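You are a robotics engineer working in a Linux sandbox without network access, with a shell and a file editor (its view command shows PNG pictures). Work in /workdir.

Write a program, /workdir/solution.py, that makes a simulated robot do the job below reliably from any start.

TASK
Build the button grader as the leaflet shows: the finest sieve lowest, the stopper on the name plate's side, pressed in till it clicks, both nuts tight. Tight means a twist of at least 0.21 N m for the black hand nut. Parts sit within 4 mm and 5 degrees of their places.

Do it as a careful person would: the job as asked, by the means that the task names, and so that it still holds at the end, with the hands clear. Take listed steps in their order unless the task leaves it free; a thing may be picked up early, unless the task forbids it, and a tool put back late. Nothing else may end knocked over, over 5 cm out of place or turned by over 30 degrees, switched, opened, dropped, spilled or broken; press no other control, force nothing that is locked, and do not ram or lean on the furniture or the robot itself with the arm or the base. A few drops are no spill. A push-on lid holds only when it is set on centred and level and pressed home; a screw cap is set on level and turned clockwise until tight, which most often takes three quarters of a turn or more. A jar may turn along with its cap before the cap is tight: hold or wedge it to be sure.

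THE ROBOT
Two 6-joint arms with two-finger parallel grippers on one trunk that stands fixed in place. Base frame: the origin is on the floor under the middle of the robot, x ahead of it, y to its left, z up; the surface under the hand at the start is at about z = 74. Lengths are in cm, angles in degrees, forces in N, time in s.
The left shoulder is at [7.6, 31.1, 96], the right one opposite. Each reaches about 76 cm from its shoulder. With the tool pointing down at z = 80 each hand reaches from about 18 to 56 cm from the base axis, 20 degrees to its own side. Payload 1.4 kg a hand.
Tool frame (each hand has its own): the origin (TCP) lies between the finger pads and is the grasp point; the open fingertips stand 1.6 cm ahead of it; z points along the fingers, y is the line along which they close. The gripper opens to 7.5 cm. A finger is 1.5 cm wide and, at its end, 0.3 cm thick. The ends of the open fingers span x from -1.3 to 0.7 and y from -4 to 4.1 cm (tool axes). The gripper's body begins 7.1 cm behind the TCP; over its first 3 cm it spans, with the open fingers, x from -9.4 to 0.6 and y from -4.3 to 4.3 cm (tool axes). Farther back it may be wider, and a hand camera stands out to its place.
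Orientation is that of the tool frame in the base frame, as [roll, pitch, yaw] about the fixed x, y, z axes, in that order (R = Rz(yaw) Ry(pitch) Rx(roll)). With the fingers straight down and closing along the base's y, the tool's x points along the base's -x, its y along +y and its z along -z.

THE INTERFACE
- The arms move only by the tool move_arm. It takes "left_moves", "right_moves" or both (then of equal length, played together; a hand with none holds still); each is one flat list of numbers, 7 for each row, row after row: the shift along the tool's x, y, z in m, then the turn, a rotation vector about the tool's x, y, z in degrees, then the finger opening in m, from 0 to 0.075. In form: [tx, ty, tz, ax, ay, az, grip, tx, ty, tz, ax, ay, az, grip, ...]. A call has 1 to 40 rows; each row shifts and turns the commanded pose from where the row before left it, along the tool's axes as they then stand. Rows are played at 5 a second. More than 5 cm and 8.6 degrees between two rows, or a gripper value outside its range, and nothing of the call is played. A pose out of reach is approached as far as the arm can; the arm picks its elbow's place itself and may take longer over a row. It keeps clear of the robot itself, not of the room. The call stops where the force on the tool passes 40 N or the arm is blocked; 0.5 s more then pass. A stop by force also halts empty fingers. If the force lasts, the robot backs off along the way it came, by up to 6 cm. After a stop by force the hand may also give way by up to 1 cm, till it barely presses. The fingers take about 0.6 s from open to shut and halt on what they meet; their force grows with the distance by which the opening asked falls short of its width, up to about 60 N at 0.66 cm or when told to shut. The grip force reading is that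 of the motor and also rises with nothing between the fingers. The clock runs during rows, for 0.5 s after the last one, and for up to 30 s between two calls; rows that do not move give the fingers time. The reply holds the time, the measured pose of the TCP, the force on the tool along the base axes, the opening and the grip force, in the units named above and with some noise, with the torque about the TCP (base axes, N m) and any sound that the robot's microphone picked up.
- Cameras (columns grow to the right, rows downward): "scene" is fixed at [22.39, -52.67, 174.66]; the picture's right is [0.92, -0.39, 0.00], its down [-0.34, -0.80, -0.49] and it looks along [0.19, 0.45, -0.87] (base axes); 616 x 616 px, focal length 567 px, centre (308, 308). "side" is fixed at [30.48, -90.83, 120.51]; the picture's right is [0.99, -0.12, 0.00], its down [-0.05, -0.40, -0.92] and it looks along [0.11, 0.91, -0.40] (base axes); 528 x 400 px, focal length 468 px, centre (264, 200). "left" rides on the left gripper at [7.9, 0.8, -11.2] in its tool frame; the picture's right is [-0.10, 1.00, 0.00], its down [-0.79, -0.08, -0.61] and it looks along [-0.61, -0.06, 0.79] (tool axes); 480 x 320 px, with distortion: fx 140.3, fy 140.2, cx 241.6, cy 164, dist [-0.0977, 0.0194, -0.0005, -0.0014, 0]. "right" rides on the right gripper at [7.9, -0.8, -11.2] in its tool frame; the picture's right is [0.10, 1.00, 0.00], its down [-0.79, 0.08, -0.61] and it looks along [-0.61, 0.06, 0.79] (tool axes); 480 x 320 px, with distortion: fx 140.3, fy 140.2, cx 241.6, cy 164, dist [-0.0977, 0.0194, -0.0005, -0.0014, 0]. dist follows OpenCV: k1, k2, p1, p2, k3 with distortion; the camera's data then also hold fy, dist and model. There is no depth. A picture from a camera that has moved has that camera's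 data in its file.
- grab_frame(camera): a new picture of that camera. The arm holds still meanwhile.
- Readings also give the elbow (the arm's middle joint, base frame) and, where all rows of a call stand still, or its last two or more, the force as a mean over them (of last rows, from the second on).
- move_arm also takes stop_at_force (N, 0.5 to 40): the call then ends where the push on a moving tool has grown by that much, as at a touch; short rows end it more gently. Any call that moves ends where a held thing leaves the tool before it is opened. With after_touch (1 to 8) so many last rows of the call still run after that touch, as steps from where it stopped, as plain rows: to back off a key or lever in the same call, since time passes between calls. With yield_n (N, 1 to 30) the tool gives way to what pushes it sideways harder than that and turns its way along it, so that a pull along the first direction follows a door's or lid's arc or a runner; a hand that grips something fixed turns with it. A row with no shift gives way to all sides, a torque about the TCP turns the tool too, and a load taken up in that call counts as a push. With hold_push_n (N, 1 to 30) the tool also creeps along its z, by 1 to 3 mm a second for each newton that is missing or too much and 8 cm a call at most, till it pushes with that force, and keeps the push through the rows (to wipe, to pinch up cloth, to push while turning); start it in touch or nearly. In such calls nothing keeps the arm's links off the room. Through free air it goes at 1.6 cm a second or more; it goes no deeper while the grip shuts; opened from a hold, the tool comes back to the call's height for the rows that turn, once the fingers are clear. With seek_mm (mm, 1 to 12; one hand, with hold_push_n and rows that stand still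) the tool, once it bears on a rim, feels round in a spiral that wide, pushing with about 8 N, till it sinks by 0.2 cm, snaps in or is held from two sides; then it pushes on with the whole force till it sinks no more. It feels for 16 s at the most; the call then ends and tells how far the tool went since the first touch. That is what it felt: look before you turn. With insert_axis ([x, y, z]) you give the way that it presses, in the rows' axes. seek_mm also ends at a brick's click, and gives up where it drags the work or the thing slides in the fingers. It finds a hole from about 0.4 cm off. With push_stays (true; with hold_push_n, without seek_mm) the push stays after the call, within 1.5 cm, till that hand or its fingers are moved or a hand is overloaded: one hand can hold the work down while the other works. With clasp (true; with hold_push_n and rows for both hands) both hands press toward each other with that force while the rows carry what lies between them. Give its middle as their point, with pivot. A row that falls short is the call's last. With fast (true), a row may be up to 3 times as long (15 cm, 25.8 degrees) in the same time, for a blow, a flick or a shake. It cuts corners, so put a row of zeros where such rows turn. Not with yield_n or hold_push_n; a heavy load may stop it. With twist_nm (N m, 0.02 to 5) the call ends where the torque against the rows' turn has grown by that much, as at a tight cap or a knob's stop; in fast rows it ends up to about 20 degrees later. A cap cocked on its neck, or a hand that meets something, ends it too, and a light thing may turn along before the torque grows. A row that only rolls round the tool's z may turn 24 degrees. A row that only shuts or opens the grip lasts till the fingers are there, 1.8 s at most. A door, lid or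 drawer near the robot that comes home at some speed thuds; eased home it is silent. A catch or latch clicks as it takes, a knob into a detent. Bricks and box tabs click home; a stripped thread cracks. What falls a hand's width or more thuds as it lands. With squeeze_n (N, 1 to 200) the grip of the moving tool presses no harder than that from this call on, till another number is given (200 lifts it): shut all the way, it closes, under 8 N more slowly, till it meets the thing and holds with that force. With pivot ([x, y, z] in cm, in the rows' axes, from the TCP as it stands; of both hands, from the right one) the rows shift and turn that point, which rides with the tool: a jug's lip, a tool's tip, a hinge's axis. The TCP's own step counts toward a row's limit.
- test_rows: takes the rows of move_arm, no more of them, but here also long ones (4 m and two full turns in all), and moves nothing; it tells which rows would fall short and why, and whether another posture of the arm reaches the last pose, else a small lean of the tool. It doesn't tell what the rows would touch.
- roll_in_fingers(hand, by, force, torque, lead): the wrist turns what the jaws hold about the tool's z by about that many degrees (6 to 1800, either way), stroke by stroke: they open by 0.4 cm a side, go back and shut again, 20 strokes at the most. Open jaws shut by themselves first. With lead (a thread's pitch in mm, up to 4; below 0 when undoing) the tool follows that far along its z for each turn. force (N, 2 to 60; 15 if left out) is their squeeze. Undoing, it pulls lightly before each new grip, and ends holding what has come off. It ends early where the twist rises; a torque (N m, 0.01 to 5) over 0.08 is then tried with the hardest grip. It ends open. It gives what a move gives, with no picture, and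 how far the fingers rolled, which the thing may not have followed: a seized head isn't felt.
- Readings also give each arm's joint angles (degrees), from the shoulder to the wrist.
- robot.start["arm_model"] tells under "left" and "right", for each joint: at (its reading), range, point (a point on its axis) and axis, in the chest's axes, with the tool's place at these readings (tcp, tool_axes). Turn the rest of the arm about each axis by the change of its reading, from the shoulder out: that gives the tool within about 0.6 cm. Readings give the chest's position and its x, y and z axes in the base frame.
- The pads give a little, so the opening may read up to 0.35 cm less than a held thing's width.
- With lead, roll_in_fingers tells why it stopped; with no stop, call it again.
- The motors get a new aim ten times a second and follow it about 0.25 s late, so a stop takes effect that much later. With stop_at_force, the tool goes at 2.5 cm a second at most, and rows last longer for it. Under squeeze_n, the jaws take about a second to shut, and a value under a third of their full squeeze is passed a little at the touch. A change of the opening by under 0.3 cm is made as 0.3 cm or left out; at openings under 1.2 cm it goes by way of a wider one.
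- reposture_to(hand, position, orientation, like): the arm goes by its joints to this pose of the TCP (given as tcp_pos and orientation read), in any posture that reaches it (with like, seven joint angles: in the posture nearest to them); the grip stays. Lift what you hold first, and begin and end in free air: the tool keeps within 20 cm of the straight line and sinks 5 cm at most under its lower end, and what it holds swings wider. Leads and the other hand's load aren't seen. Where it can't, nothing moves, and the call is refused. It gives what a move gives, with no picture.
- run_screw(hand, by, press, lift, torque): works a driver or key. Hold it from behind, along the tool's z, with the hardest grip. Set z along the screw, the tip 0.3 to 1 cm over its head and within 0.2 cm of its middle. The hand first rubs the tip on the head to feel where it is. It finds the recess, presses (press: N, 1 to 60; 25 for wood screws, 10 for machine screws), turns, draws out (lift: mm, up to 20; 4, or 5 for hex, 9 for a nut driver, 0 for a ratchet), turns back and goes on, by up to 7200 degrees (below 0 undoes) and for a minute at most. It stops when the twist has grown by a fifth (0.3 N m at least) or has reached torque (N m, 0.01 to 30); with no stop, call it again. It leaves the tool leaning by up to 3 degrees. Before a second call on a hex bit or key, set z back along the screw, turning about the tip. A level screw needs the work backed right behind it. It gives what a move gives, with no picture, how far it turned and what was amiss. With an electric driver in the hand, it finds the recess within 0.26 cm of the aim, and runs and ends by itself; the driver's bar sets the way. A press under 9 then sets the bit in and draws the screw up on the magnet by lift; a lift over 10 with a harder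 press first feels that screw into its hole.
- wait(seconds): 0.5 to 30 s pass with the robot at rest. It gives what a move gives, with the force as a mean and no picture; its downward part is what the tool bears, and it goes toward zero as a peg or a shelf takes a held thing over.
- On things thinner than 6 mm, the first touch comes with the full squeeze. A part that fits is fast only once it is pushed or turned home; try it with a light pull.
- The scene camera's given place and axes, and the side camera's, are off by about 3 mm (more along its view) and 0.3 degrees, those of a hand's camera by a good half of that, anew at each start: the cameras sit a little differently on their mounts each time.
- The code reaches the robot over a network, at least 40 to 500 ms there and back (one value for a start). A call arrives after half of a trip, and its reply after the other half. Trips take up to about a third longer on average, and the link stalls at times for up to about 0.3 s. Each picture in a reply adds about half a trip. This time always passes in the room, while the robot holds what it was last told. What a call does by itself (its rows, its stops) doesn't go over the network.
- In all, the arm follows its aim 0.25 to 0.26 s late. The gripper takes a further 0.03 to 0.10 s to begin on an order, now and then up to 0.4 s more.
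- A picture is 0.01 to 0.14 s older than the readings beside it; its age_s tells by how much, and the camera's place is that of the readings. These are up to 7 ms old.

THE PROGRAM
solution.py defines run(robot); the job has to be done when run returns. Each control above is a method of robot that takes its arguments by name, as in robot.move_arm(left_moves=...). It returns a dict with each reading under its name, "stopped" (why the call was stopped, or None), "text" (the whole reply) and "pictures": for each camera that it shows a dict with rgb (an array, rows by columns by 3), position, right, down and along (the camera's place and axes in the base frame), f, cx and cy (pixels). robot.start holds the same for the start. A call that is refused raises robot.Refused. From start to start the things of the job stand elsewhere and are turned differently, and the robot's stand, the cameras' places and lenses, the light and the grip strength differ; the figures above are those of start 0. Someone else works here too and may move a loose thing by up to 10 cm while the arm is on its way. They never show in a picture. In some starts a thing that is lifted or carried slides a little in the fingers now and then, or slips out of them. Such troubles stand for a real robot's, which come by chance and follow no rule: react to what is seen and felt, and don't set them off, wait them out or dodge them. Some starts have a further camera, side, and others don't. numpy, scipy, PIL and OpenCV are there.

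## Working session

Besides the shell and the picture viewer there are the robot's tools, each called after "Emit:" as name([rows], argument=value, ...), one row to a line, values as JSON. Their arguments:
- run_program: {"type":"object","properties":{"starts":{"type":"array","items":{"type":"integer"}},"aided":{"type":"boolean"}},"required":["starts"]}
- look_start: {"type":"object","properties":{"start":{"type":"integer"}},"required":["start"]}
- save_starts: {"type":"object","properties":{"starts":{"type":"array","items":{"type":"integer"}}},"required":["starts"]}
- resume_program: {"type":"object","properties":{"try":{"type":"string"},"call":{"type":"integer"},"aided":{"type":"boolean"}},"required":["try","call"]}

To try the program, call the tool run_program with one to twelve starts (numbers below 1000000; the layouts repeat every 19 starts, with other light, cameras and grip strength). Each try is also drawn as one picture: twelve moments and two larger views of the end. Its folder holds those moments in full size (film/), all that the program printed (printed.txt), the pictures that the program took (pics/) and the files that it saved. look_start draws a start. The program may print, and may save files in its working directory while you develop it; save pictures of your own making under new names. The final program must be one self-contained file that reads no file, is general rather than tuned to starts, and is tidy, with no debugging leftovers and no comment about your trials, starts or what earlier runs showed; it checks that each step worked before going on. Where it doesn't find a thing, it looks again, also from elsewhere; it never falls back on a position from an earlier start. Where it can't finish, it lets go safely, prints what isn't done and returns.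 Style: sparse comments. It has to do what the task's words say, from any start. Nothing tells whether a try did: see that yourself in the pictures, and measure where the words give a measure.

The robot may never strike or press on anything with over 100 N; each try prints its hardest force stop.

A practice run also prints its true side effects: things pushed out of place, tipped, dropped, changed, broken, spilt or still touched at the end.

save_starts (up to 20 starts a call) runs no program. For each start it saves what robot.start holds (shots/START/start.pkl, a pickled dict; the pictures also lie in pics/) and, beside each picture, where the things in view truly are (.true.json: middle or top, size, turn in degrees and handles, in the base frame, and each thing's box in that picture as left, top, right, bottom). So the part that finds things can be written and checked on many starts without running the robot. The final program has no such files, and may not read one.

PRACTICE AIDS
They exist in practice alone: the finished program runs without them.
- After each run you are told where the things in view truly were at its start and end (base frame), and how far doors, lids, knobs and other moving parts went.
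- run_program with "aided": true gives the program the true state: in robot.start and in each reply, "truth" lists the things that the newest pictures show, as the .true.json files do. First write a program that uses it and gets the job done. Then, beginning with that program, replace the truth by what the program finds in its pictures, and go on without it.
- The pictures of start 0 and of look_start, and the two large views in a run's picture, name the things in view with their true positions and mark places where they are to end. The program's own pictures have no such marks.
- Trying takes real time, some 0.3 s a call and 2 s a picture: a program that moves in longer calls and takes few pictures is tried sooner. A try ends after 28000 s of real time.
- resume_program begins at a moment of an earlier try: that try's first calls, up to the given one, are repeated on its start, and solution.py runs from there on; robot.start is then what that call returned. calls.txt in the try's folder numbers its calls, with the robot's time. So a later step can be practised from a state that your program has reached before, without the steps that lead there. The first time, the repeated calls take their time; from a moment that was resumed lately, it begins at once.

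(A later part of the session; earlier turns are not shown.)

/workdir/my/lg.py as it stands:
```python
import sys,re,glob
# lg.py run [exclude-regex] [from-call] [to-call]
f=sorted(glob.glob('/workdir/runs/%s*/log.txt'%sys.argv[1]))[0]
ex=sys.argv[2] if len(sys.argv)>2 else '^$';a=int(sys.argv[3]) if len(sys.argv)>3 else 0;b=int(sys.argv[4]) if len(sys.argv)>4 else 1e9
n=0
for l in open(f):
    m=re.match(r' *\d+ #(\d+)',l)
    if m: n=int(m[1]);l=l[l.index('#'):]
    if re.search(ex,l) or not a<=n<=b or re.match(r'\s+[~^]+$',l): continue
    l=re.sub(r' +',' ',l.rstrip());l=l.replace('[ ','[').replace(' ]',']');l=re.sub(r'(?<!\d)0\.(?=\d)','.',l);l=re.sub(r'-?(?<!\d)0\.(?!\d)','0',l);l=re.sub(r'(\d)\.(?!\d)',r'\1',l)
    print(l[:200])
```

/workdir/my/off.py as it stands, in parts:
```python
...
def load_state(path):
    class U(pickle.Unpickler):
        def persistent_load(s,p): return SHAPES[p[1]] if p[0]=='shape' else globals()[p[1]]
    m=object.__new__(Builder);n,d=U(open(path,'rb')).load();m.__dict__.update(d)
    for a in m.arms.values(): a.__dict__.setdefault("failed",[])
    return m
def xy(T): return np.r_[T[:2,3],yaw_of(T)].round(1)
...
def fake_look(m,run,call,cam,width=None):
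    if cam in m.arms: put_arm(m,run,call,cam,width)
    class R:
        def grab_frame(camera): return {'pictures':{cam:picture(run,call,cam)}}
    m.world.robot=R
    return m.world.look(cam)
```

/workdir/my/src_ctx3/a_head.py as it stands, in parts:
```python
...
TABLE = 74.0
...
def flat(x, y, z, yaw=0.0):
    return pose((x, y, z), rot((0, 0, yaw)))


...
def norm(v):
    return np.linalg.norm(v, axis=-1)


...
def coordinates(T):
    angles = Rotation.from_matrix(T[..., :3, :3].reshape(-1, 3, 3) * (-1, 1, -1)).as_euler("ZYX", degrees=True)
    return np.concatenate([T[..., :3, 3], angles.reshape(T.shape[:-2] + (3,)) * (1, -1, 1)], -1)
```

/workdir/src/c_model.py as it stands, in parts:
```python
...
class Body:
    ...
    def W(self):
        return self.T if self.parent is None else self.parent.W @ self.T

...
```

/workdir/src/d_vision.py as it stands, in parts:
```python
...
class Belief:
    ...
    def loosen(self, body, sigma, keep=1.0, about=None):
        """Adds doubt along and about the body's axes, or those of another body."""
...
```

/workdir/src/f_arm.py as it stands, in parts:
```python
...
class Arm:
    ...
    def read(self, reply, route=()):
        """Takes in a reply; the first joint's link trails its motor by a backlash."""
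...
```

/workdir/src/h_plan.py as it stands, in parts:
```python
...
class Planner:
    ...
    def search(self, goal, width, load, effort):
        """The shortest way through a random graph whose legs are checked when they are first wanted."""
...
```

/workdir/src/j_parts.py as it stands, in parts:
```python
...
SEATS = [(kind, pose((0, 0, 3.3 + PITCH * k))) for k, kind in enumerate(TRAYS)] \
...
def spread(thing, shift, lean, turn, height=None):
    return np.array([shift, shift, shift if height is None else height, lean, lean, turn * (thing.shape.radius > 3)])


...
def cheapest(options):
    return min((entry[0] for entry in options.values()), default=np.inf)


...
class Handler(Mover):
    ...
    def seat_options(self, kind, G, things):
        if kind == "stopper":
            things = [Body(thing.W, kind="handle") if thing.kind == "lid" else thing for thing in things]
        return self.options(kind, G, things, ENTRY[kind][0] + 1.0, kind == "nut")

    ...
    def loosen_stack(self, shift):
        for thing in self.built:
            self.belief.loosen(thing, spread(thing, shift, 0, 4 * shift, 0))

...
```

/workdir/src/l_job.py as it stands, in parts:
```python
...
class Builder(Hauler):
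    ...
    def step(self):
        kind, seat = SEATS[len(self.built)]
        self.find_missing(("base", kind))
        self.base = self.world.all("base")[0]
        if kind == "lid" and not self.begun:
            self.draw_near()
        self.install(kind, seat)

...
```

View /tmp/a.png

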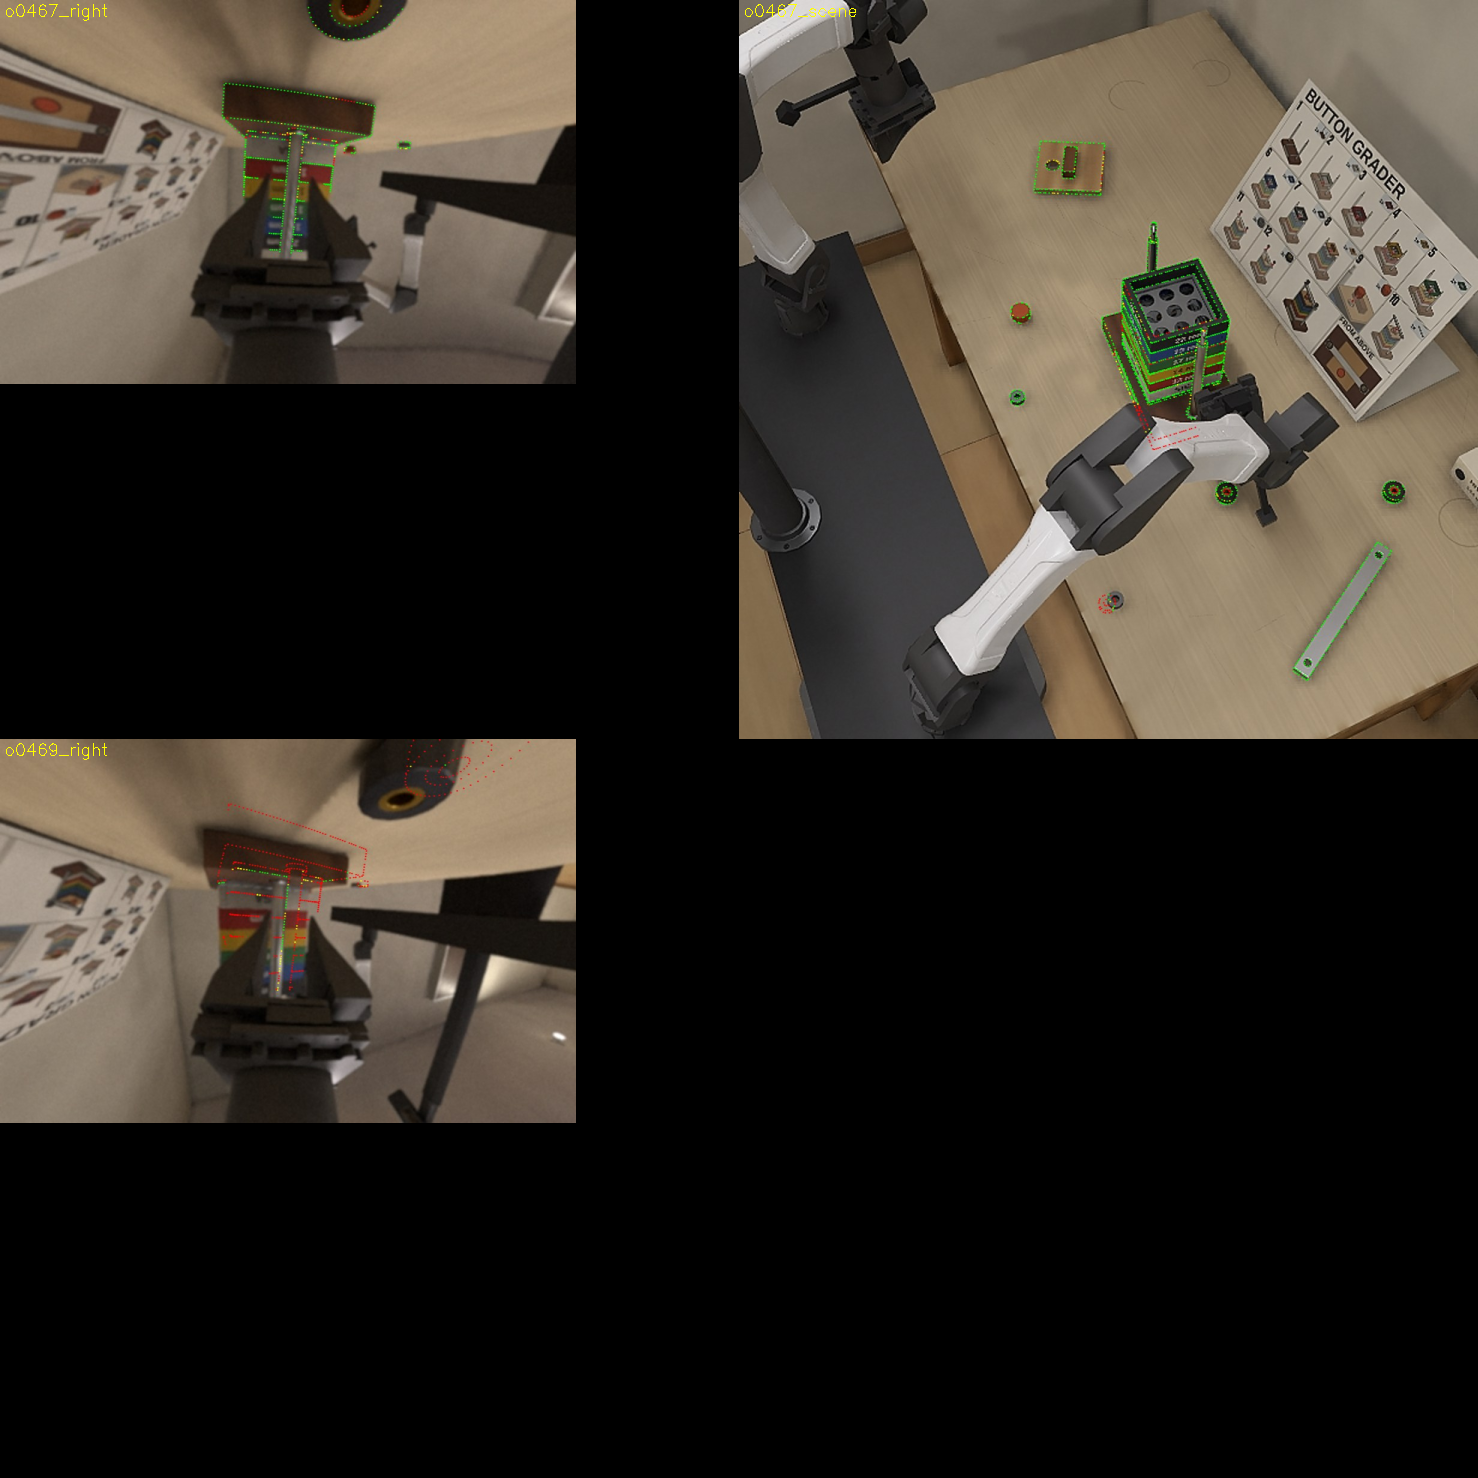

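```bash
cd /workdir && for k in 1 2 12; do n=$(grep -m1 "heard: snap" runs/032_start$k/log.txt | grep -o '#[0-9]*' | tr -d '#'); echo "== $k"; python3 my/lg.py 032_start$k 'STATE|STOPPED|reach|wiggle|pull' $((n-12)) $((n+30)) | grep -vE "sight bar" | cut -c1-210 | head -12; done; cat > my/y6.py <<'EOF'
exec(open('/workdir/my/off.py').read())
for k in (1,2,12):
  for st in ('step8','step9','step11','step12'):
    m=load_state('runs/032_start%d/%s.pkl'%(k,st));print(k,st,*[t.T[:2,3].round(2) for t in m.built[:8]])
EOF
python3 my/y6.py
```

```text
== 1
#339 sight stopper [31 18] rel [.02 -2.88 19.33 .37 .24 .05] TRUE [-.05 -2.81 19.39] 171.0 1 hand [.01 .03 -.06 1.29 .11 .1]
#339 entered
#341 sight stopper [31 20] rel [.05 -2.94 18.99 .37 .02 -.07] TRUE [-.05 -2.81 18.99] 171.0 1 hand [.01 .03 -.04 1.81 .18 .1]
#350 TEXT heard: snap
#353 sight stopper [35 25] rel [-.06 -2.96 19.05 .72 .28 .06] TRUE [-.16 -2.71 19.09] 171.0 0 hand [.01 -.05 .03 2.08 .13 .1]
#353 stack true [45.1 9.4 177] [-.1 .1] [-.1 .1] [-.1 0] [-.1 .1] [0 .2] [20.8 42.6] [-.1 .3] est [-.1 .1] [-.1 .1] [-.1 -.1] [-.1 0] [0 .1] [0 .1] [0 .2]
#353 stack true [45.1 9.4 177] [-.1 .1] [-.1 .1] [-.1 0] [-.1 .1] [0 .2] [20.8 42.6] [-.1 .3] est [-.1 .1] [-.1 .1] [-.1 -.1] [-.1 0] [0 .1] [0 .1] [0 .2]
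#353 let_go
#357 sight stopper [48 43] rel [-.08 -2.97 18.99 1.01 .22 .06] TRUE [-.16 -2.71 18.89] 171.0 0
#357 == bar
#357 detour bar 1.6
#357 pick bar [51.8 -12 35.5] right .3 (5, 0)
== 2
#298 sight stopper [20 9] rel [.06 -2.93 19.07 -.85 -.77 -1.73] TRUE [.11 -2.84 19.09] -11.0 1 hand [0 .02 .15 -.48 .21 .04]
#298 entered
#300 sight stopper [20 12] rel [.09 -2.93 18.98 -.3 .3 -.52] TRUE [.09 -2.94 18.99] -10.0 0 hand [0 .01 .17 -.65 .24 .04]
#309 TEXT heard: snap
#312 sight stopper [34 20] rel [.08 -2.97 18.9 -.55 .08 -.03] TRUE [.09 -2.94 18.89] -9.0 1 hand [0 0 .19 -1.32 .26 .04]
#312 stack true [43.4 12.6 -172] [0 -.1] [0 -.1] [.1 -.1] [.1 0] [.1 .1] [23.4 27.4] [.1 .1] est [-.1 0] [-.1 -.1] [0 0] [0 0] [0 0] [.1 .1] [.1 .1]
#312 stack true [43.4 12.6 -172] [0 -.1] [0 -.1] [.1 -.1] [.1 0] [.1 .1] [23.4 27.4] [.1 .1] est [-.1 0] [-.1 -.1] [0 0] [0 0] [0 0] [.1 .1] [.1 .1]
#312 let_go
#316 sight stopper [54 41] rel [.07 -2.97 18.89 -.59 .05 -.03] TRUE [.09 -2.94 18.89] -9.0 0
#316 == bar
#316 detour bar 1.5
#316 pick bar [48.4 -6.2 -123] right .5 (5, 0)
== 12
#447 sight stopper [41 25] rel [-.07 -3.05 19.64 .16 -.45 2.59] TRUE [-.04 -2.94 19.59] 103.0 2 hand [.01 .02 -.17 1.9 -.48 -.16]
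#449 sight stopper [32 23] rel [-.12 -3.08 19.14 .48 -.06 -.2] TRUE [-.04 -2.94 19.09] 101.0 2 hand [.01 .02 -.17 2.23 -.51 -.16]
#449 entered
#451 sight stopper [35 26] rel [-.14 -3.02 19.08 .51 -.06 -.18] TRUE [-.04 -2.94 18.99] 101.0 2 hand [.01 .02 -.16 2.54 -.57 -.16]
#458 TEXT heard: snap
#461 sight stopper [35 27] rel [-.13 -3.01 19.01 1.22 .11 .09] TRUE [-.15 -2.86 18.89] 101.0 0 hand [.01 .05 -.14 3.63 -.65 -.17]
#461 stack true [40 -14.5 -99] [-.1 0] [-.2 0] [-.2 0] [-.2 -.1] [-.1 0] [22.3 9.7] [-.1 .2] est [-.1 0] [-.2 .1] [-.2 0] [-.1 0] [-.1 0] [0 .1] [-.1 .1]
#461 stack true [40 -14.5 -99] [-.1 0] [-.2 0] [-.2 0] [-.2 -.1] [-.1 0] [22.3 9.7] [-.1 .2] est [-.1 0] [-.2 .1] [-.2 0] [-.1 0] [-.1 0] [0 .1] [-.1 .1]
#461 let_go
#465 sight stopper [47 44] rel [-.11 -2.98 19.01 1.29 .16 .09] TRUE [-.15 -2.86 18.89] 101.0 0
#465 == bar
#465 pick bar [30.8 .1 80.7] right 3.8 (20, -2)
1 step8 [-0.09  0.12] [-0.09  0.09] [-0.07 -0.05] [-0.11  0.03] [-0.02  0.06] [0.02 0.12] [-0.03  0.17] [-0.08 -2.97]
1 step9 [-0.05  0.1 ] [-0.06  0.07] [-0.05 -0.03] [-0.1   0.04] [-0.03  0.1 ] [-0.02  0.1 ] [-0.05  0.16] [-0.06 -2.85]
1 step11 [-0.06  0.1 ] [-0.06  0.08] [-0.05 -0.01] [-0.1   0.04] [-0.03  0.11] [-0.02  0.11] [-0.05  0.16] [-0.06 -2.84]
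1 step12 [-0.06  0.11] [-0.07  0.09] [-0.05  0.  ] [-0.1   0.06] [-0.02  0.13] [-0.03  0.13] [-0.05  0.18] [-0.07 -2.82]
2 step8 [-0.1  -0.01] [-0.05 -0.06] [ 0.03 -0.04] [ 0.05 -0.02] [0.06 0.04] [0.1  0.07] [0.08 0.06] [ 0.07 -2.97]
2 step9 [-0.07 -0.03] [-0.03 -0.07] [ 0.04 -0.06] [ 0.05 -0.03] [0.05 0.04] [0.05 0.08] [0.09 0.06] [ 0.07 -2.96]
2 step11 [-0.07 -0.02] [-0.04 -0.07] [ 0.03 -0.05] [ 0.05 -0.03] [0.05 0.04] [0.05 0.08] [0.09 0.05] [ 0.06 -2.95]
2 step12 [-0.07 -0.02] [-0.04 -0.06] [ 0.03 -0.05] [ 0.05 -0.03] [0.05 0.04] [0.04 0.07] [0.08 0.04] [ 0.05 -2.96]
12 step8 [-0.13  0.03] [-0.16  0.06] [-0.19 -0.  ] [-0.14 -0.02] [-0.06 -0.03] [-0.03  0.13] [-0.1   0.18] [-0.11 -2.98]
12 step9 [-0.1   0.05] [-0.16  0.06] [-0.17  0.01] [-0.13 -0.02] [-0.05  0.03] [-0.05  0.15] [-0.11  0.21] [-0.1  -2.77]
12 step11 [-0.1   0.05] [-0.16  0.06] [-0.17  0.01] [-0.14 -0.02] [-0.06  0.04] [-0.06  0.16] [-0.11  0.21] [-0.1  -2.75]
12 step12 [-0.1   0.05] [-0.16  0.06] [-0.17  0.  ] [-0.14 -0.03] [-0.06  0.03] [-0.07  0.14] [-0.12  0.2 ] [-0.12 -2.77]
```

```bash
cd /workdir && cat >> my/off.py <<'EOF'
def frames_of(run):
    calls=[int(l.split()[0]) for l in open('/workdir/runs/%s/calls.txt'%run) if 'grab_frame' in l]
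    files=sorted((f for f in glob.glob('/workdir/runs/%s/pics/*.png'%run) if '/000_' not in f),key=lambda f:int(f.split('/')[-1].split('_')[0]))
    return [(c,f.split('_')[-1][:-4]) for c,f in zip(calls,files)]
EOF
cat > my/y6.py <<'EOF'
exec(open('/workdir/my/off.py').read())
import re
for k in (12,2,1):
    run='032_start%d'%k;log=open('runs/%s/log.txt'%run).read();st={int(b):int(a) for a,b in re.findall(r'#(\d+) STATE step(\d+)',log)}
    m=load_state('runs/%s/step8.pkl'%run);m.world.things=[m.base]+m.built;print(k,[(s,c) for s,c in st.items() if s>7]);last=np.zeros(2)+9
    for c,cam in frames_of(run):
        if c<=st[8]: continue
        m.loosen_stack(0.05);m.belief.loosen(m.base,spread(m.base,0.02,0.02,0.1,0));v,s=fake_look(m,run,c,cam)
        now=m.built[6].T[:2,3]
        if norm(now-last)>0.09: print('  ',c,cam,now,m.built[3].T[:2,3],s[m.built[6]].round());last=now
EOF
export OMP_NUM_THREADS=1 OPENBLAS_NUM_THREADS=1; time python3 my/y6.py
```

```text
12 [(8, 465), (9, 500), (10, 529), (11, 559), (12, 638)]
   468 right [-0.1   0.18] [-0.13 -0.04] [0. 0.]
   542 right [-0.03  0.24] [-0.17 -0.03] [92. 42.]
   559 scene [-0.1   0.18] [-0.2  -0.02] [163. 119.]
   613 right [-0.16  0.1 ] [-0.16 -0.08] [117.  76.]
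   637 right [-0.12  0.01] [-0.15 -0.12] [38. 28.]
   638 scene [-0.16 -0.1 ] [-0.18 -0.17] [116.  97.]
   664 right [-0.23 -0.2 ] [-0.21 -0.21] [119.  52.]
   701 right [-0.22 -0.32] [-0.2  -0.21] [131.  53.]
2 [(8, 316), (9, 382), (10, 408), (11, 466), (12, 547)]
   319 right [0.08 0.06] [ 0.05 -0.04] [0. 0.]
   546 left [ 0.03 -0.08] [ 0.1  -0.09] [264. 173.]
   562 scene [ 0.01 -0.17] [ 0.05 -0.17] [203. 152.]
   628 left [ 0.02 -0.27] [ 0.05 -0.19] [136.  74.]
1 [(8, 357), (9, 412), (10, 447), (11, 500), (12, 604)]
   360 right [-0.03  0.17] [-0.1   0.01] [0. 0.]
   443 right [-0.06  0.26] [-0.13  0.11] [108.  62.]
   499 left [-0.03  0.17] [-0.11  0.08] [121.  53.]
   558 left [-0.01  0.3 ] [-0.08  0.19] [116.  70.]
   649 left [-0.09  0.37] [-0.15 -0.01] [129.  63.]
   698 left [-0.07  0.47] [-0.15 -0.01] [136.  63.]
real	1m49.249s
user	1m48.069s
sys	0m0.995s
```

```bash
cd /workdir && cat > my/y7.py <<'EOF'
exec(open('/workdir/my/off.py').read())
for f in sorted(glob.glob('runs/03[02]_start*/step12.pkl')):
    m=load_state(f);st=m.built[7];seat=SEATS[7][1]
    o=m.seat_options('stopper',st.W,[t for t in m.built if t is not st]+[m.base])
    k=min(o,key=lambda k:o[k][0]) if o else None
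    print(f[5:17],xy(m.base.W),round(cheapest(o),1),k and (k[0].name,coordinates(st.W@o[k][1].T)[3:5].round()))
m=load_state('runs/032_start3/step12.pkl');st=m.built[7]
for B in ((42,0,90),(42,5,60),(44,-5,120),(42,0,0),(42,0,180),(40,10,-135),(40,-10,-45)):
    m.base.T=flat(*B[:2],TABLE,B[2]);o=m.seat_options('stopper',st.W,[t for t in m.built if t is not st]+[m.base]);k=min(o,key=lambda k:o[k][0]) if o else None
    print(B,round(cheapest(o),1),k and (k[0].name,coordinates(st.W@o[k][1].T)[3:5].round()))
EOF
export OMP_NUM_THREADS=1 OPENBLAS_NUM_THREADS=1; time python3 my/y7.py
```

```text
030_start0/s [ 43.9   1.4 -90.8] 7.3 ('right', array([-1., 46.]))
030_start1/s [  34.5    3.9 -154.7] 7.1 ('left', array([-66.,  50.]))
030_start10/ [  42.     1.9 -111.8] 5.8 ('right', array([158., -16.]))
030_start11/ [  41.6    3.5 -113.3] 6.9 ('left', array([-24.,  46.]))
030_start4/s [ 43.1  -1.1 -75.2] 6.4 ('right', array([15., 46.]))
032_start1/s [ 44.8  10.3 177. ] 3.4 ('left', array([ 87., -10.]))
032_start12/ [ 39.6 -14.8 -99.2] 8.2 ('left', array([-10.,  46.]))
032_start13/ [  42.9    2.5 -103.9] 7.2 ('left', array([-15.,  46.]))
032_start2/s [  43.1   12.7 -172.5] 6.9 ('left', array([ 97., -10.]))
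032_start3/s [  40.4    5.7 -114.6] 8.0 ('left', array([-26.,  45.]))
032_start5/s [  40.8   -4.1 -107.1] 7.5 ('right', array([-17.,  46.]))
032_start8/s [  37.3   11.9 -107.3] 7.7 ('left', array([-18.,  47.]))
032_start9/s [  42.5    4.  -110.9] 7.0 ('left', array([-22.,  46.]))
(42, 0, 90) 6.7 ('left', array([ 0., 20.]))
(42, 5, 60) 4.7 ('left', array([-30.,  15.]))
(44, -5, 120) 6.9 ('right', array([30., 20.]))
(42, 0, 0) 8.4 ('left', array([-90.,  25.]))
(42, 0, 180) 6.9 ('left', array([ 80., -10.]))
(40, 10, -135) 8.0 ('left', array([-46.,  45.]))
(40, -10, -45) 8.1 ('right', array([44., 45.]))
real	0m4.454s
user	0m4.041s
sys	0m0.361s
```

```bash
cd /workdir && cat > my/en.py <<'EOF'
import re,glob,sys,numpy as np
np.set_printoptions(precision=2,suppress=True,linewidth=200)
rows={}
for f in sorted(glob.glob('/workdir/runs/%s*/log.txt'%sys.argv[1])):
    on=False;seq=[]
    for l in open(f):
        if l.rstrip().endswith(' enter'): on=True;seq=[];w=0
        if on and 'wiggle' in l: w+=1
        m=re.search(r'sight (\w+) \[.*?\] rel \[(.*?)\] TRUE \[(.*?)\]',l)
        if on and m: seq.append((m[1],np.array(m[2].split(),float)[:3],np.array(m[3].split(),float)+(0,0,.3*(m[1]=='nut'))))
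        if on and ('entered' in l or 'TROUBLE' in l):
            on=False
            if seq: rows.setdefault(seq[0][0],[]).append((f.split('/')[-2][4:],len(seq),w,seq[1][1]-seq[1][2] if len(seq)>1 else 0,seq[-1][1]-seq[-1][2],seq[-1][2][2],'entered' in l))
for k,r in rows.items():
    e=np.array([x[3] for x in r if np.ndim(x[3])]);z=np.array([x[4] for x in r if x[6]])
    print(k,len(r),'first err mean',e.mean(0),'sd',e.std(0),'last z err',z[:,2].mean().round(2),z[:,2].std().round(2),'wiggles',[x[2] for x in r],'true z in',np.sort([x[5] for x in r if x[6]]).round(1).tolist())
EOF
python3 my/en.py 03
```

```text
stopper 19 first err mean [-0.03 -0.02 -0.04] sd [0.05 0.05 0.06] last z err 0.01 0.06 wiggles [1, 1, 1, 2, 1, 0, 5, 0, 1, 1, 0, 0, 1, 0, 1, 1, 0, 0, 0] true z in [19.0, 19.1, 19.1, 19.1, 19.1, 19.1, 19.2, 19.2, 19.2, 19.3, 19.3, 19.3, 19.3, 19.3, 19.3, 19.4, 19.4, 19.4, 19.4]
bar 32 first err mean [-0.32  0.01  0.1 ] sd [1.93 0.07 0.09] last z err 0.15 0.08 wiggles [0, 1, 1, 0, 1, 1, 1, 2, 6, 6, 6, 6, 6, 3, 1, 2, 1, 1, 1, 6, 6, 6, 6, 6, 6, 0, 2, 0, 1, 1, 0, 0] true z in [23.2, 23.4, 23.4, 23.5, 23.6, 23.7, 23.7, 23.7, 23.7, 23.8, 23.8, 23.8, 23.9, 23.9, 23.9, 23.9, 24.0, 24.0, 24.1, 24.1, 24.1]
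buffer 32 first err mean [-0.13  0.01  0.02] sd [0.11 0.09 0.07] last z err 0.0 0.08 wiggles [0, 1, 1, 1, 0, 1, 1, 1, 0, 1, 1, 1, 1, 1, 0, 1, 1, 1, 1, 1, 0, 1, 0, 1, 1, 1, 2, 1, 0, 0, 6, 1] true z in [23.2, 23.6, 23.7, 23.7, 23.8, 23.9, 23.9, 23.9, 23.9, 23.9, 24.0, 24.0, 24.0, 24.0, 24.0, 24.0, 24.0, 24.1, 24.1, 24.1, 24.2, 24.2, 24.2, 24.2, 24.3, 24.3, 24.3, 24.3, 24.3, 24.4, 24.5]
nut 27 first err mean [-0.03  0.03  0.04] sd [0.09 0.12 0.06] last z err 0.04 0.05 wiggles [0, 0, 0, 0, 0, 1, 1, 0, 6, 0, 1, 1, 0, 1, 0, 0, 0, 0, 1, 6, 0, 0, 3, 0, 0, 0, 0] true z in [24.4, 24.4, 24.4, 24.4, 24.4, 24.4, 24.4, 24.4, 24.4, 24.4, 24.4, 24.4, 24.4, 24.4, 24.4, 24.4, 24.4, 24.4, 24.4, 24.4, 24.4, 24.4, 24.4, 24.4, 24.6]
```

```bash
cd /workdir; wc -l src/*.py my/dev.py my/dev2.py my/r1.py; cat mk.sh; cat my/r1.py
```

```text
   100 src/a_head.py
    55 src/b_kin.py
   164 src/c_model.py
   238 src/d_vision.py
    44 src/e_find.py
   163 src/f_arm.py
   142 src/g_world.py
   196 src/h_plan.py
   103 src/i_moves.py
   307 src/j_parts.py
   164 src/k_base.py
   203 src/l_job.py
    58 my/dev.py
    50 my/dev2.py
     5 my/r1.py
  1992 total
#!/bin/sh
cat src/*.py my/dev.py my/dev2.py "$@" > solution.py
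def run(robot):
    m=Builder(Proxy(robot))
    try:
        m.build();say('DONE');print('DONE')
    except Exception: say(traceback.format_exc());print(traceback.format_exc()[-150:])
```

```bash
cd /workdir; cat src/a_head.py src/b_kin.py src/c_model.py
```

```text
"""Builds the button grader: pan, five sieves, lid, stopper, cross bar, buffers and nuts."""
import collections
import copy
import functools
import itertools

import cv2
import numpy as np
from scipy import fft
from scipy.sparse.csgraph import dijkstra
from scipy.spatial import ConvexHull
from scipy.spatial.transform import Rotation

TABLE = 74.0
UP = np.array([0.0, 0.0, 1.0])
HANDS = ("left", "right")


class Trouble(Exception):
    """A step did not work out."""


# ---------------------------------------------------------------- poses (cm, degrees)

def rot(vector):
    return cv2.Rodrigues(np.radians(np.asarray(vector, float)))[0]


def rotvec(R):
    return Rotation.from_matrix(R).as_rotvec(degrees=True)


def pose(p=(0, 0, 0), R=None):
    T = np.eye(4)
    T[:3, 3] = p
    if R is not None:
        T[:3, :3] = R
    return T


def flat(x, y, z, yaw=0.0):
    return pose((x, y, z), rot((0, 0, yaw)))


def inv(T):
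    return pose(-T[:3, :3].T @ T[:3, 3], T[:3, :3].T)


def apply(T, P):
    return np.asarray(P, float) @ T[:3, :3].T + T[:3, 3]


def twist(x):
    return pose(x[:3], rot(x[3:]))


def untwist(T):
    return np.r_[T[:3, 3], rotvec(T[:3, :3])]


def shifted(T, d):
    return pose(d) @ T


def raised(T, height):
    return shifted(T, (0, 0, height))


def yaw_of(T):
    return np.degrees(np.arctan2(T[1, 0], T[0, 0]))


def lean_of(T):
    return np.degrees(np.arccos(np.clip(T[2, 2], -1, 1)))


def wrap(angle, period=360.0):
    return (angle + period / 2) % period - period / 2


def norm(v):
    return np.linalg.norm(v, axis=-1)


def unit(v):
    return v / np.maximum(norm(v), 1e-9)[..., None]


def tool_poses(c):
    """From x, y, z, heading, tilt and side lean: fingers down, the camera behind them, tips swung forward by tilt."""
    c = np.asarray(c, float)
    T = np.zeros(c.shape[:-1] + (4, 4)) + np.eye(4)
    R = Rotation.from_euler("ZYX", (c[..., 3:] * (1, -1, 1)).reshape(-1, 3), degrees=True).as_matrix()
    T[..., :3, :3], T[..., :3, 3] = R.reshape(c.shape[:-1] + (3, 3)) * (-1, 1, -1), c[..., :3]
    return T


def coordinates(T):
    angles = Rotation.from_matrix(T[..., :3, :3].reshape(-1, 3, 3) * (-1, 1, -1)).as_euler("ZYX", degrees=True)
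    return np.concatenate([T[..., :3, 3], angles.reshape(T.shape[:-2] + (3,)) * (1, -1, 1)], -1)


# ---------------------------------------------------------------- arm geometry

LINKS = ((0, 0, 0), (2, 0, 0), (0, 0, 26.4), (24.5, 0, 6), (7.4, 0, 0), (0, 0, 0))
AXES = (2, 1, 1, 1, 2, 0)
FLANGE = pose((16.63, 0, -4.4), np.array([[0, 0, 1.0], [0, 1, 0], [-1, 0, 0]]))
LOWEST = np.array([-100, -60, 30, -86, -80, -116.0])
HIGHEST = np.array([100, 105, 165, 86, 80, 116.0])
MASSES = ((1, (0, 0, 13), 1.2), (2, (12, 0, 5), 1.0), (3, (4, 0, 2), 0.45), (4, (2, 0, 0), 0.4), (5, (8, 0, -0.5), 0.7))


def link_frames(q):
    """Frames of the six links and the tool, from the shoulder, for any array of joint angles."""
    a = np.radians(q - np.array([0, 0, 90, 0, 0, 0]))
    T, frames = np.eye(4), []
    for j, (offset, axis) in enumerate(zip(LINKS, AXES)):
        M = np.zeros(a.shape[:-1] + (4, 4)) + pose(offset)
        u, v = (axis + 1) % 3, (axis + 2) % 3
        M[..., u, u] = M[..., v, v] = np.cos(a[..., j])
        M[..., v, u] = np.sin(a[..., j])
        M[..., u, v] = -M[..., v, u]
        T = T @ M
        frames.append(T)
    return frames + [T @ FLANGE]


def joint_angles(T):
    """Inverse of link_frames; a pose out of reach gives a straight elbow."""
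    F = T @ inv(FLANGE)
    w = F[..., :3, 3]
    turn = np.arctan2(w[..., 1], w[..., 0])
    c, s = np.cos(turn)[..., None], np.sin(turn)[..., None]
    out, across, up = c * F[..., 0, :3] + s * F[..., 1, :3], c * F[..., 1, :3] - s * F[..., 0, :3], F[..., 2, :3]
    pitch = np.arctan2(-up[..., 0], out[..., 0])
    r = norm(w[..., :2]) - 2 - 7.4 * np.cos(pitch)
    h = w[..., 2] + 7.4 * np.sin(pitch)
    upper, fore = 26.4, np.hypot(24.5, 6)
    bend = np.arccos(np.clip((r * r + h * h - upper ** 2 - fore ** 2) / (2 * upper * fore), -1, 1))
    shoulder = np.arctan2(r, h) - np.arctan2(fore * np.sin(bend), upper + fore * np.cos(bend))
    elbow = bend + np.arctan2(6, 24.5)
    return np.degrees(np.stack([turn, shoulder, elbow, pitch + np.pi / 2 - shoulder - elbow,
                                np.arcsin(np.clip(across[..., 0], -1, 1)),
                                np.arctan2(-across[..., 2], across[..., 1])], -1))


def gravity_torques(q):
    frames = link_frames(q)
    torque = np.zeros(q.shape)
    for link, centre, mass in MASSES:
        P = frames[link][..., :3, :] @ np.r_[centre, 1]
        for j in range(1, min(link, 4) + 1):
            lever, axis = P - frames[j][..., :3, 3], frames[j][..., :3, AXES[j]]
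            torque[..., j] += 0.0981 * mass * (lever[..., 0] * axis[..., 1] - lever[..., 1] * axis[..., 0])
    return torque


# ---------------------------------------------------------------- shapes of the things

# Lightness, redness and blueness against the table's: of a top face, then of a side face.
PAINTS = dict(
    table=(0, 0, 0, 0, 0, 0), white=(0.18, -0.08, 0.25, -0.26, -0.05, 0.17),
    red=(-0.52, 0.72, -0.32, -1.05, 0.9, -0.5), yellow=(-0.13, 0.09, -0.85, -0.92, 0.17, -1.4),
    green=(-0.51, -0.55, 0.09, -1.05, -0.66, 0.03), blue=(-0.46, -0.36, 1.05, -1.06, -0.47, 1.25),
    black=(-0.85, -0.06, 0.24, -1.4, -0.04, 0.17), mesh=(-0.3, -0.07, 0.23, -0.6, -0.04, 0.1),
    floor=(-0.4, -0.1, 0.29, -0.6, -0.05, 0.15), walnut=(-0.7, 0.25, -0.24, -1.12, 0.26, -0.38),
    pine=(-0.17, 0.12, -0.29, -0.5, 0.13, -0.33), handle=(-0.63, 0.3, -0.4, -1.2, 0.34, -0.6),
    frame=(-0.25, -0.06, 0.27, -0.7, 0.03, 0.1), rod=(-0.3, -0.05, 0.17, -0.48, 0.04, -0.02),
    bar=(0.1, -0.1, 0.32, -0.29, -0.02, 0.08), hole=(-0.7, -0.03, 0.1, -0.7, -0.03, 0.1),
    rubber=(-0.25, -0.09, 0.29, -0.68, -0.03, 0.1), orange=(-0.39, 0.64, -0.7, -0.97, 0.7, -0.95),
    brass=(-0.3, 0.08, -0.55, -0.7, 0.15, -0.8), plate=(-0.3, 0.02, -0.03, -0.3, 0.02, -0.03),
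    nut=(-0.85, -0.02, 0.05, -1.3, -0.02, 0.08), robot=(-1.0, -0.05, 0.2, -1.2, -0.05, 0.2))
PAINT = {name: k for k, name in enumerate(PAINTS)}
TOP_TONE, SIDE_TONE = np.split(np.array(list(PAINTS.values())), 2, 1)
SHINY = np.isin(list(PAINTS), ("mesh", "frame", "rod", "bar", "hole", "brass", "plate"))
TONE_SPREAD = np.c_[0.27 + 0.15 * SHINY, (0.05, 0.07) + 0.25 * np.abs(TOP_TONE[:, 1:]) + (0.03, 0.1) * np.abs(TOP_TONE[:, :1])]

TRAYS = ("white", "red", "yellow", "green", "blue", "black")
KIT = dict(dict.fromkeys(TRAYS[1:] + ("base", "white", "lid", "bar", "stopper"), 1), nut=2, buffer=2)
ROD_X, ROD_SHOULDER, ROD_TOP = 9.2, 21.5, 24.7
PITCH, DECK, HOLE_Y = 2.5, 3.2, -3.0


def box(x, y, heights, paint, at=(0, 0)):
    return np.array([[-x, -y], [x, -y], [x, y], [-x, y]], float) + at, heights, paint


def disc(r, heights, paint, at=(0, 0)):
    a = np.arange(24) * np.pi / 12
    return np.c_[np.cos(a), np.sin(a)] * r * 1.005 + at, heights, paint


def walls(heights, paint):
    return [box(5.69, 0.4, heights, paint, (0, s * 5.29)) for s in (1, -1)] + \
           [box(0.4, 5.69, heights, paint, (s * 5.29, 0)) for s in (1, -1)]


class Shape:
    """Convex solids for casting rays, and points along their edges."""

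    def __init__(self, prisms=(), hulls=()):
        self.solids, corners, edges = [], [], []
        for outline, (low, high), paint in prisms:
            following = np.roll(outline, -1, 0)
            along = unit(following - outline)
            normal = np.c_[along[:, 1], -along[:, 0], 0 * along[:, 0]]
            offsets = np.r_[(normal[:, :2] * outline).sum(1), high, -low]
            self.solids.append((np.vstack([normal, UP, -UP]), offsets, PAINT[paint]))
            for j, (a, b) in enumerate(zip(outline, following)):
                corners += [(*a, low), (*a, high)]
                edges.append((np.r_[a, high], np.r_[b, high], normal[j], UP))
                if high - low > 0.05:
                    edges.append((np.r_[a, low], np.r_[b, low], normal[j], -UP))
                    edges.append((np.r_[a, low], np.r_[a, high], normal[j], normal[j - 1]))
        for points in hulls:
            planes = np.unique(ConvexHull(points).equations.round(4), axis=0)
            self.solids.append((planes[:, :3], -planes[:, 3], PAINT["robot"]))
            corners += list(points)
        rows = []
        for a, b, one, other in edges:
            count = int(np.ceil(norm(b - a) / 0.3))
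            rows += [np.r_[a + (b - a) * (j + 0.5) / count, (b - a) / count, one, other] for j in range(count)]
        self.points, self.steps, self.face_a, self.face_b = np.split(np.reshape(rows, (-1, 12)), 4, 1)
        self.rank = np.arange(len(rows)) * 0.618034 % 1
        self.low, self.high = np.min(corners, 0), np.max(corners, 0)
        self.middle = (self.low + self.high) / 2
        self.radius = norm(corners - self.middle).max()


def make_shapes():
    rods = [disc(r, heights, paint, (s * ROD_X, 0)) for s in (1, -1) for r, heights, paint in (
        (1.03, (DECK, 3.67), "frame"), (0.68, (DECK, ROD_SHOULDER), "rod"), (0.38, (ROD_SHOULDER, ROD_TOP), "rod"))]
    parts = {kind: walls((0.5, 3.0), kind) + [box(4.89, 4.89, (0, 0.85), "floor" if kind == "white" else "mesh")]
             for kind in TRAYS}
    parts.update(
        base=[box(11.47, 6.97, (0.35, DECK), "walnut"), box(5.55, 0.01, (0.76, 2.77), "plate", (0, -6.98))]
        + walls((DECK, 3.8), "frame") + rods,
        lid=[box(5.7, 5.7, (0.5, 1.35), "pine"), box(2.95, 1.04, (1.35, 3.0), "handle"),
             disc(1.2, (1.35, 1.36), "hole", (0, HOLE_Y))],
        bar=[box(10.79, 1.09, (0, 1.2), "bar")] + [disc(0.45, (1.2, 1.21), "hole", (s * ROD_X, 0)) for s in (1, -1)],
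        buffer=[disc(1.08, (0, 1.0), "rubber"), disc(0.45, (1.0, 1.01), "hole")],
        nut=[disc(1.46, (0.6, 1.6), "nut"), disc(0.78, (1.6, 1.61), "brass"), disc(0.38, (1.6, 1.62), "nut")],
        stopper=[disc(1.48, (0.8, 2.02), "orange"), disc(1.07, (0, 0.8), "orange")])
    return {kind: Shape(prisms) for kind, prisms in parts.items()}


SHAPES = make_shapes()

# Upright blocks that stand for the things as obstacles: x, half length, half width, rounding, bottom, top.
BLOCKS = dict({kind: [(0, 5.7, 5.7, 0, 0, 3.0)] for kind in TRAYS},
              base=[(0, 11.5, 7, 0, 0, 3.8)] + [(s * ROD_X, 0, 0, r, 0, top) for s in (1, -1)
                                                for r, top in ((0.7, ROD_SHOULDER), (0.4, ROD_TOP))],
              lid=[(0, 5.7, 5.7, 0, 0, 1.4), (0, 3, 1.05, 0, 0, 3.1)], bar=[(0, 10.8, 1.1, 0, 0, 1.2)],
              handle=[(0, 3, 1.05, 0, 0, 3.1)],
              buffer=[(0, 0, 0, 1.1, 0, 1.0)], nut=[(0, 0, 0, 1.5, 0, 1.6)], stopper=[(0, 0, 0, 1.5, 0, 2.2)])


@functools.lru_cache(None)
def gripper_shape(width):
    finger = ((0.8, -0.1, 1.7), (-1.4, -0.1, 1.7), (0.8, 0.4, 1.7), (-1.4, 0.4, 1.7), (0.9, -0.1, -7), (0.9, 2.4, -7),
              (0.9, 2.2, -5.2), (-9.4, -0.1, -5), (-9.4, 1.5, -5), (-9.4, -0.1, -7), (-9.4, 2, -7))
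    return Shape(hulls=[[(x, s * (width / 2 + y), z) for x, y, z in finger] for s in (1, -1)] + [
        list(itertools.product((0.9, -9.4), (-4.6, 4.6), (-6.2, -10))),
        list(itertools.product((-1.2, -7.6), (-3.2, 3.2), (-10, -25)))])


class Body:
    """A frame that hangs on another one, or on the room."""
    size = 6

    def __init__(self, T=None, parent=None, kind=None, shape=None):
        self.T = np.eye(4) if T is None else T
        self.parent, self.kind, self.shape = parent, kind, SHAPES.get(kind, shape)

    @property
    def W(self):
        return self.T if self.parent is None else self.parent.W @ self.T

    def chain(self):
        return [self] + (self.parent.chain() if self.parent else [])

    def motion(self):
        """Velocity at the room's origin and spin (radians) for a unit of each unknown."""
        W = self.W
        axes, spins = W[:3, :3].T, np.radians(W[:3, :3].T)
        return np.block([[axes, 0 * axes], [np.cross(W[:3, 3], spins), spins]]).T

    def nudge(self, x):
        self.T = self.T @ twist(x)


class Linkage(Body):
    """The joints of an arm: they stand off their readings and sag under weight."""
    size = 12

    def __init__(self, shoulder):
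        super().__init__(parent=shoulder)
        self.error, self.q = np.r_[np.zeros(6), 0, 0.045, 0.048, 0.2, 0.93, 0], None

    def true_angles(self, q):
        return q + self.error[:6] + self.error[6:] * gravity_torques(q)

    def read_angles(self, true):
        return true - self.error[:6] - self.error[6:] * gravity_torques(true - self.error[:6])

    def set(self, q):
        self.q = q
        self.frames = link_frames(self.true_angles(q))
        self.T = self.frames[-1]

    def motion(self):
        frames = self.parent.W @ np.array(self.frames[:6])
        spins = np.radians(frames[np.arange(6), :3, AXES])
        joints = np.c_[np.cross(frames[:, :3, 3], spins), spins].T
        return np.c_[joints, joints * gravity_torques(self.q)]

    def nudge(self, x):
        self.error = self.error + x
        self.set(self.q)
```

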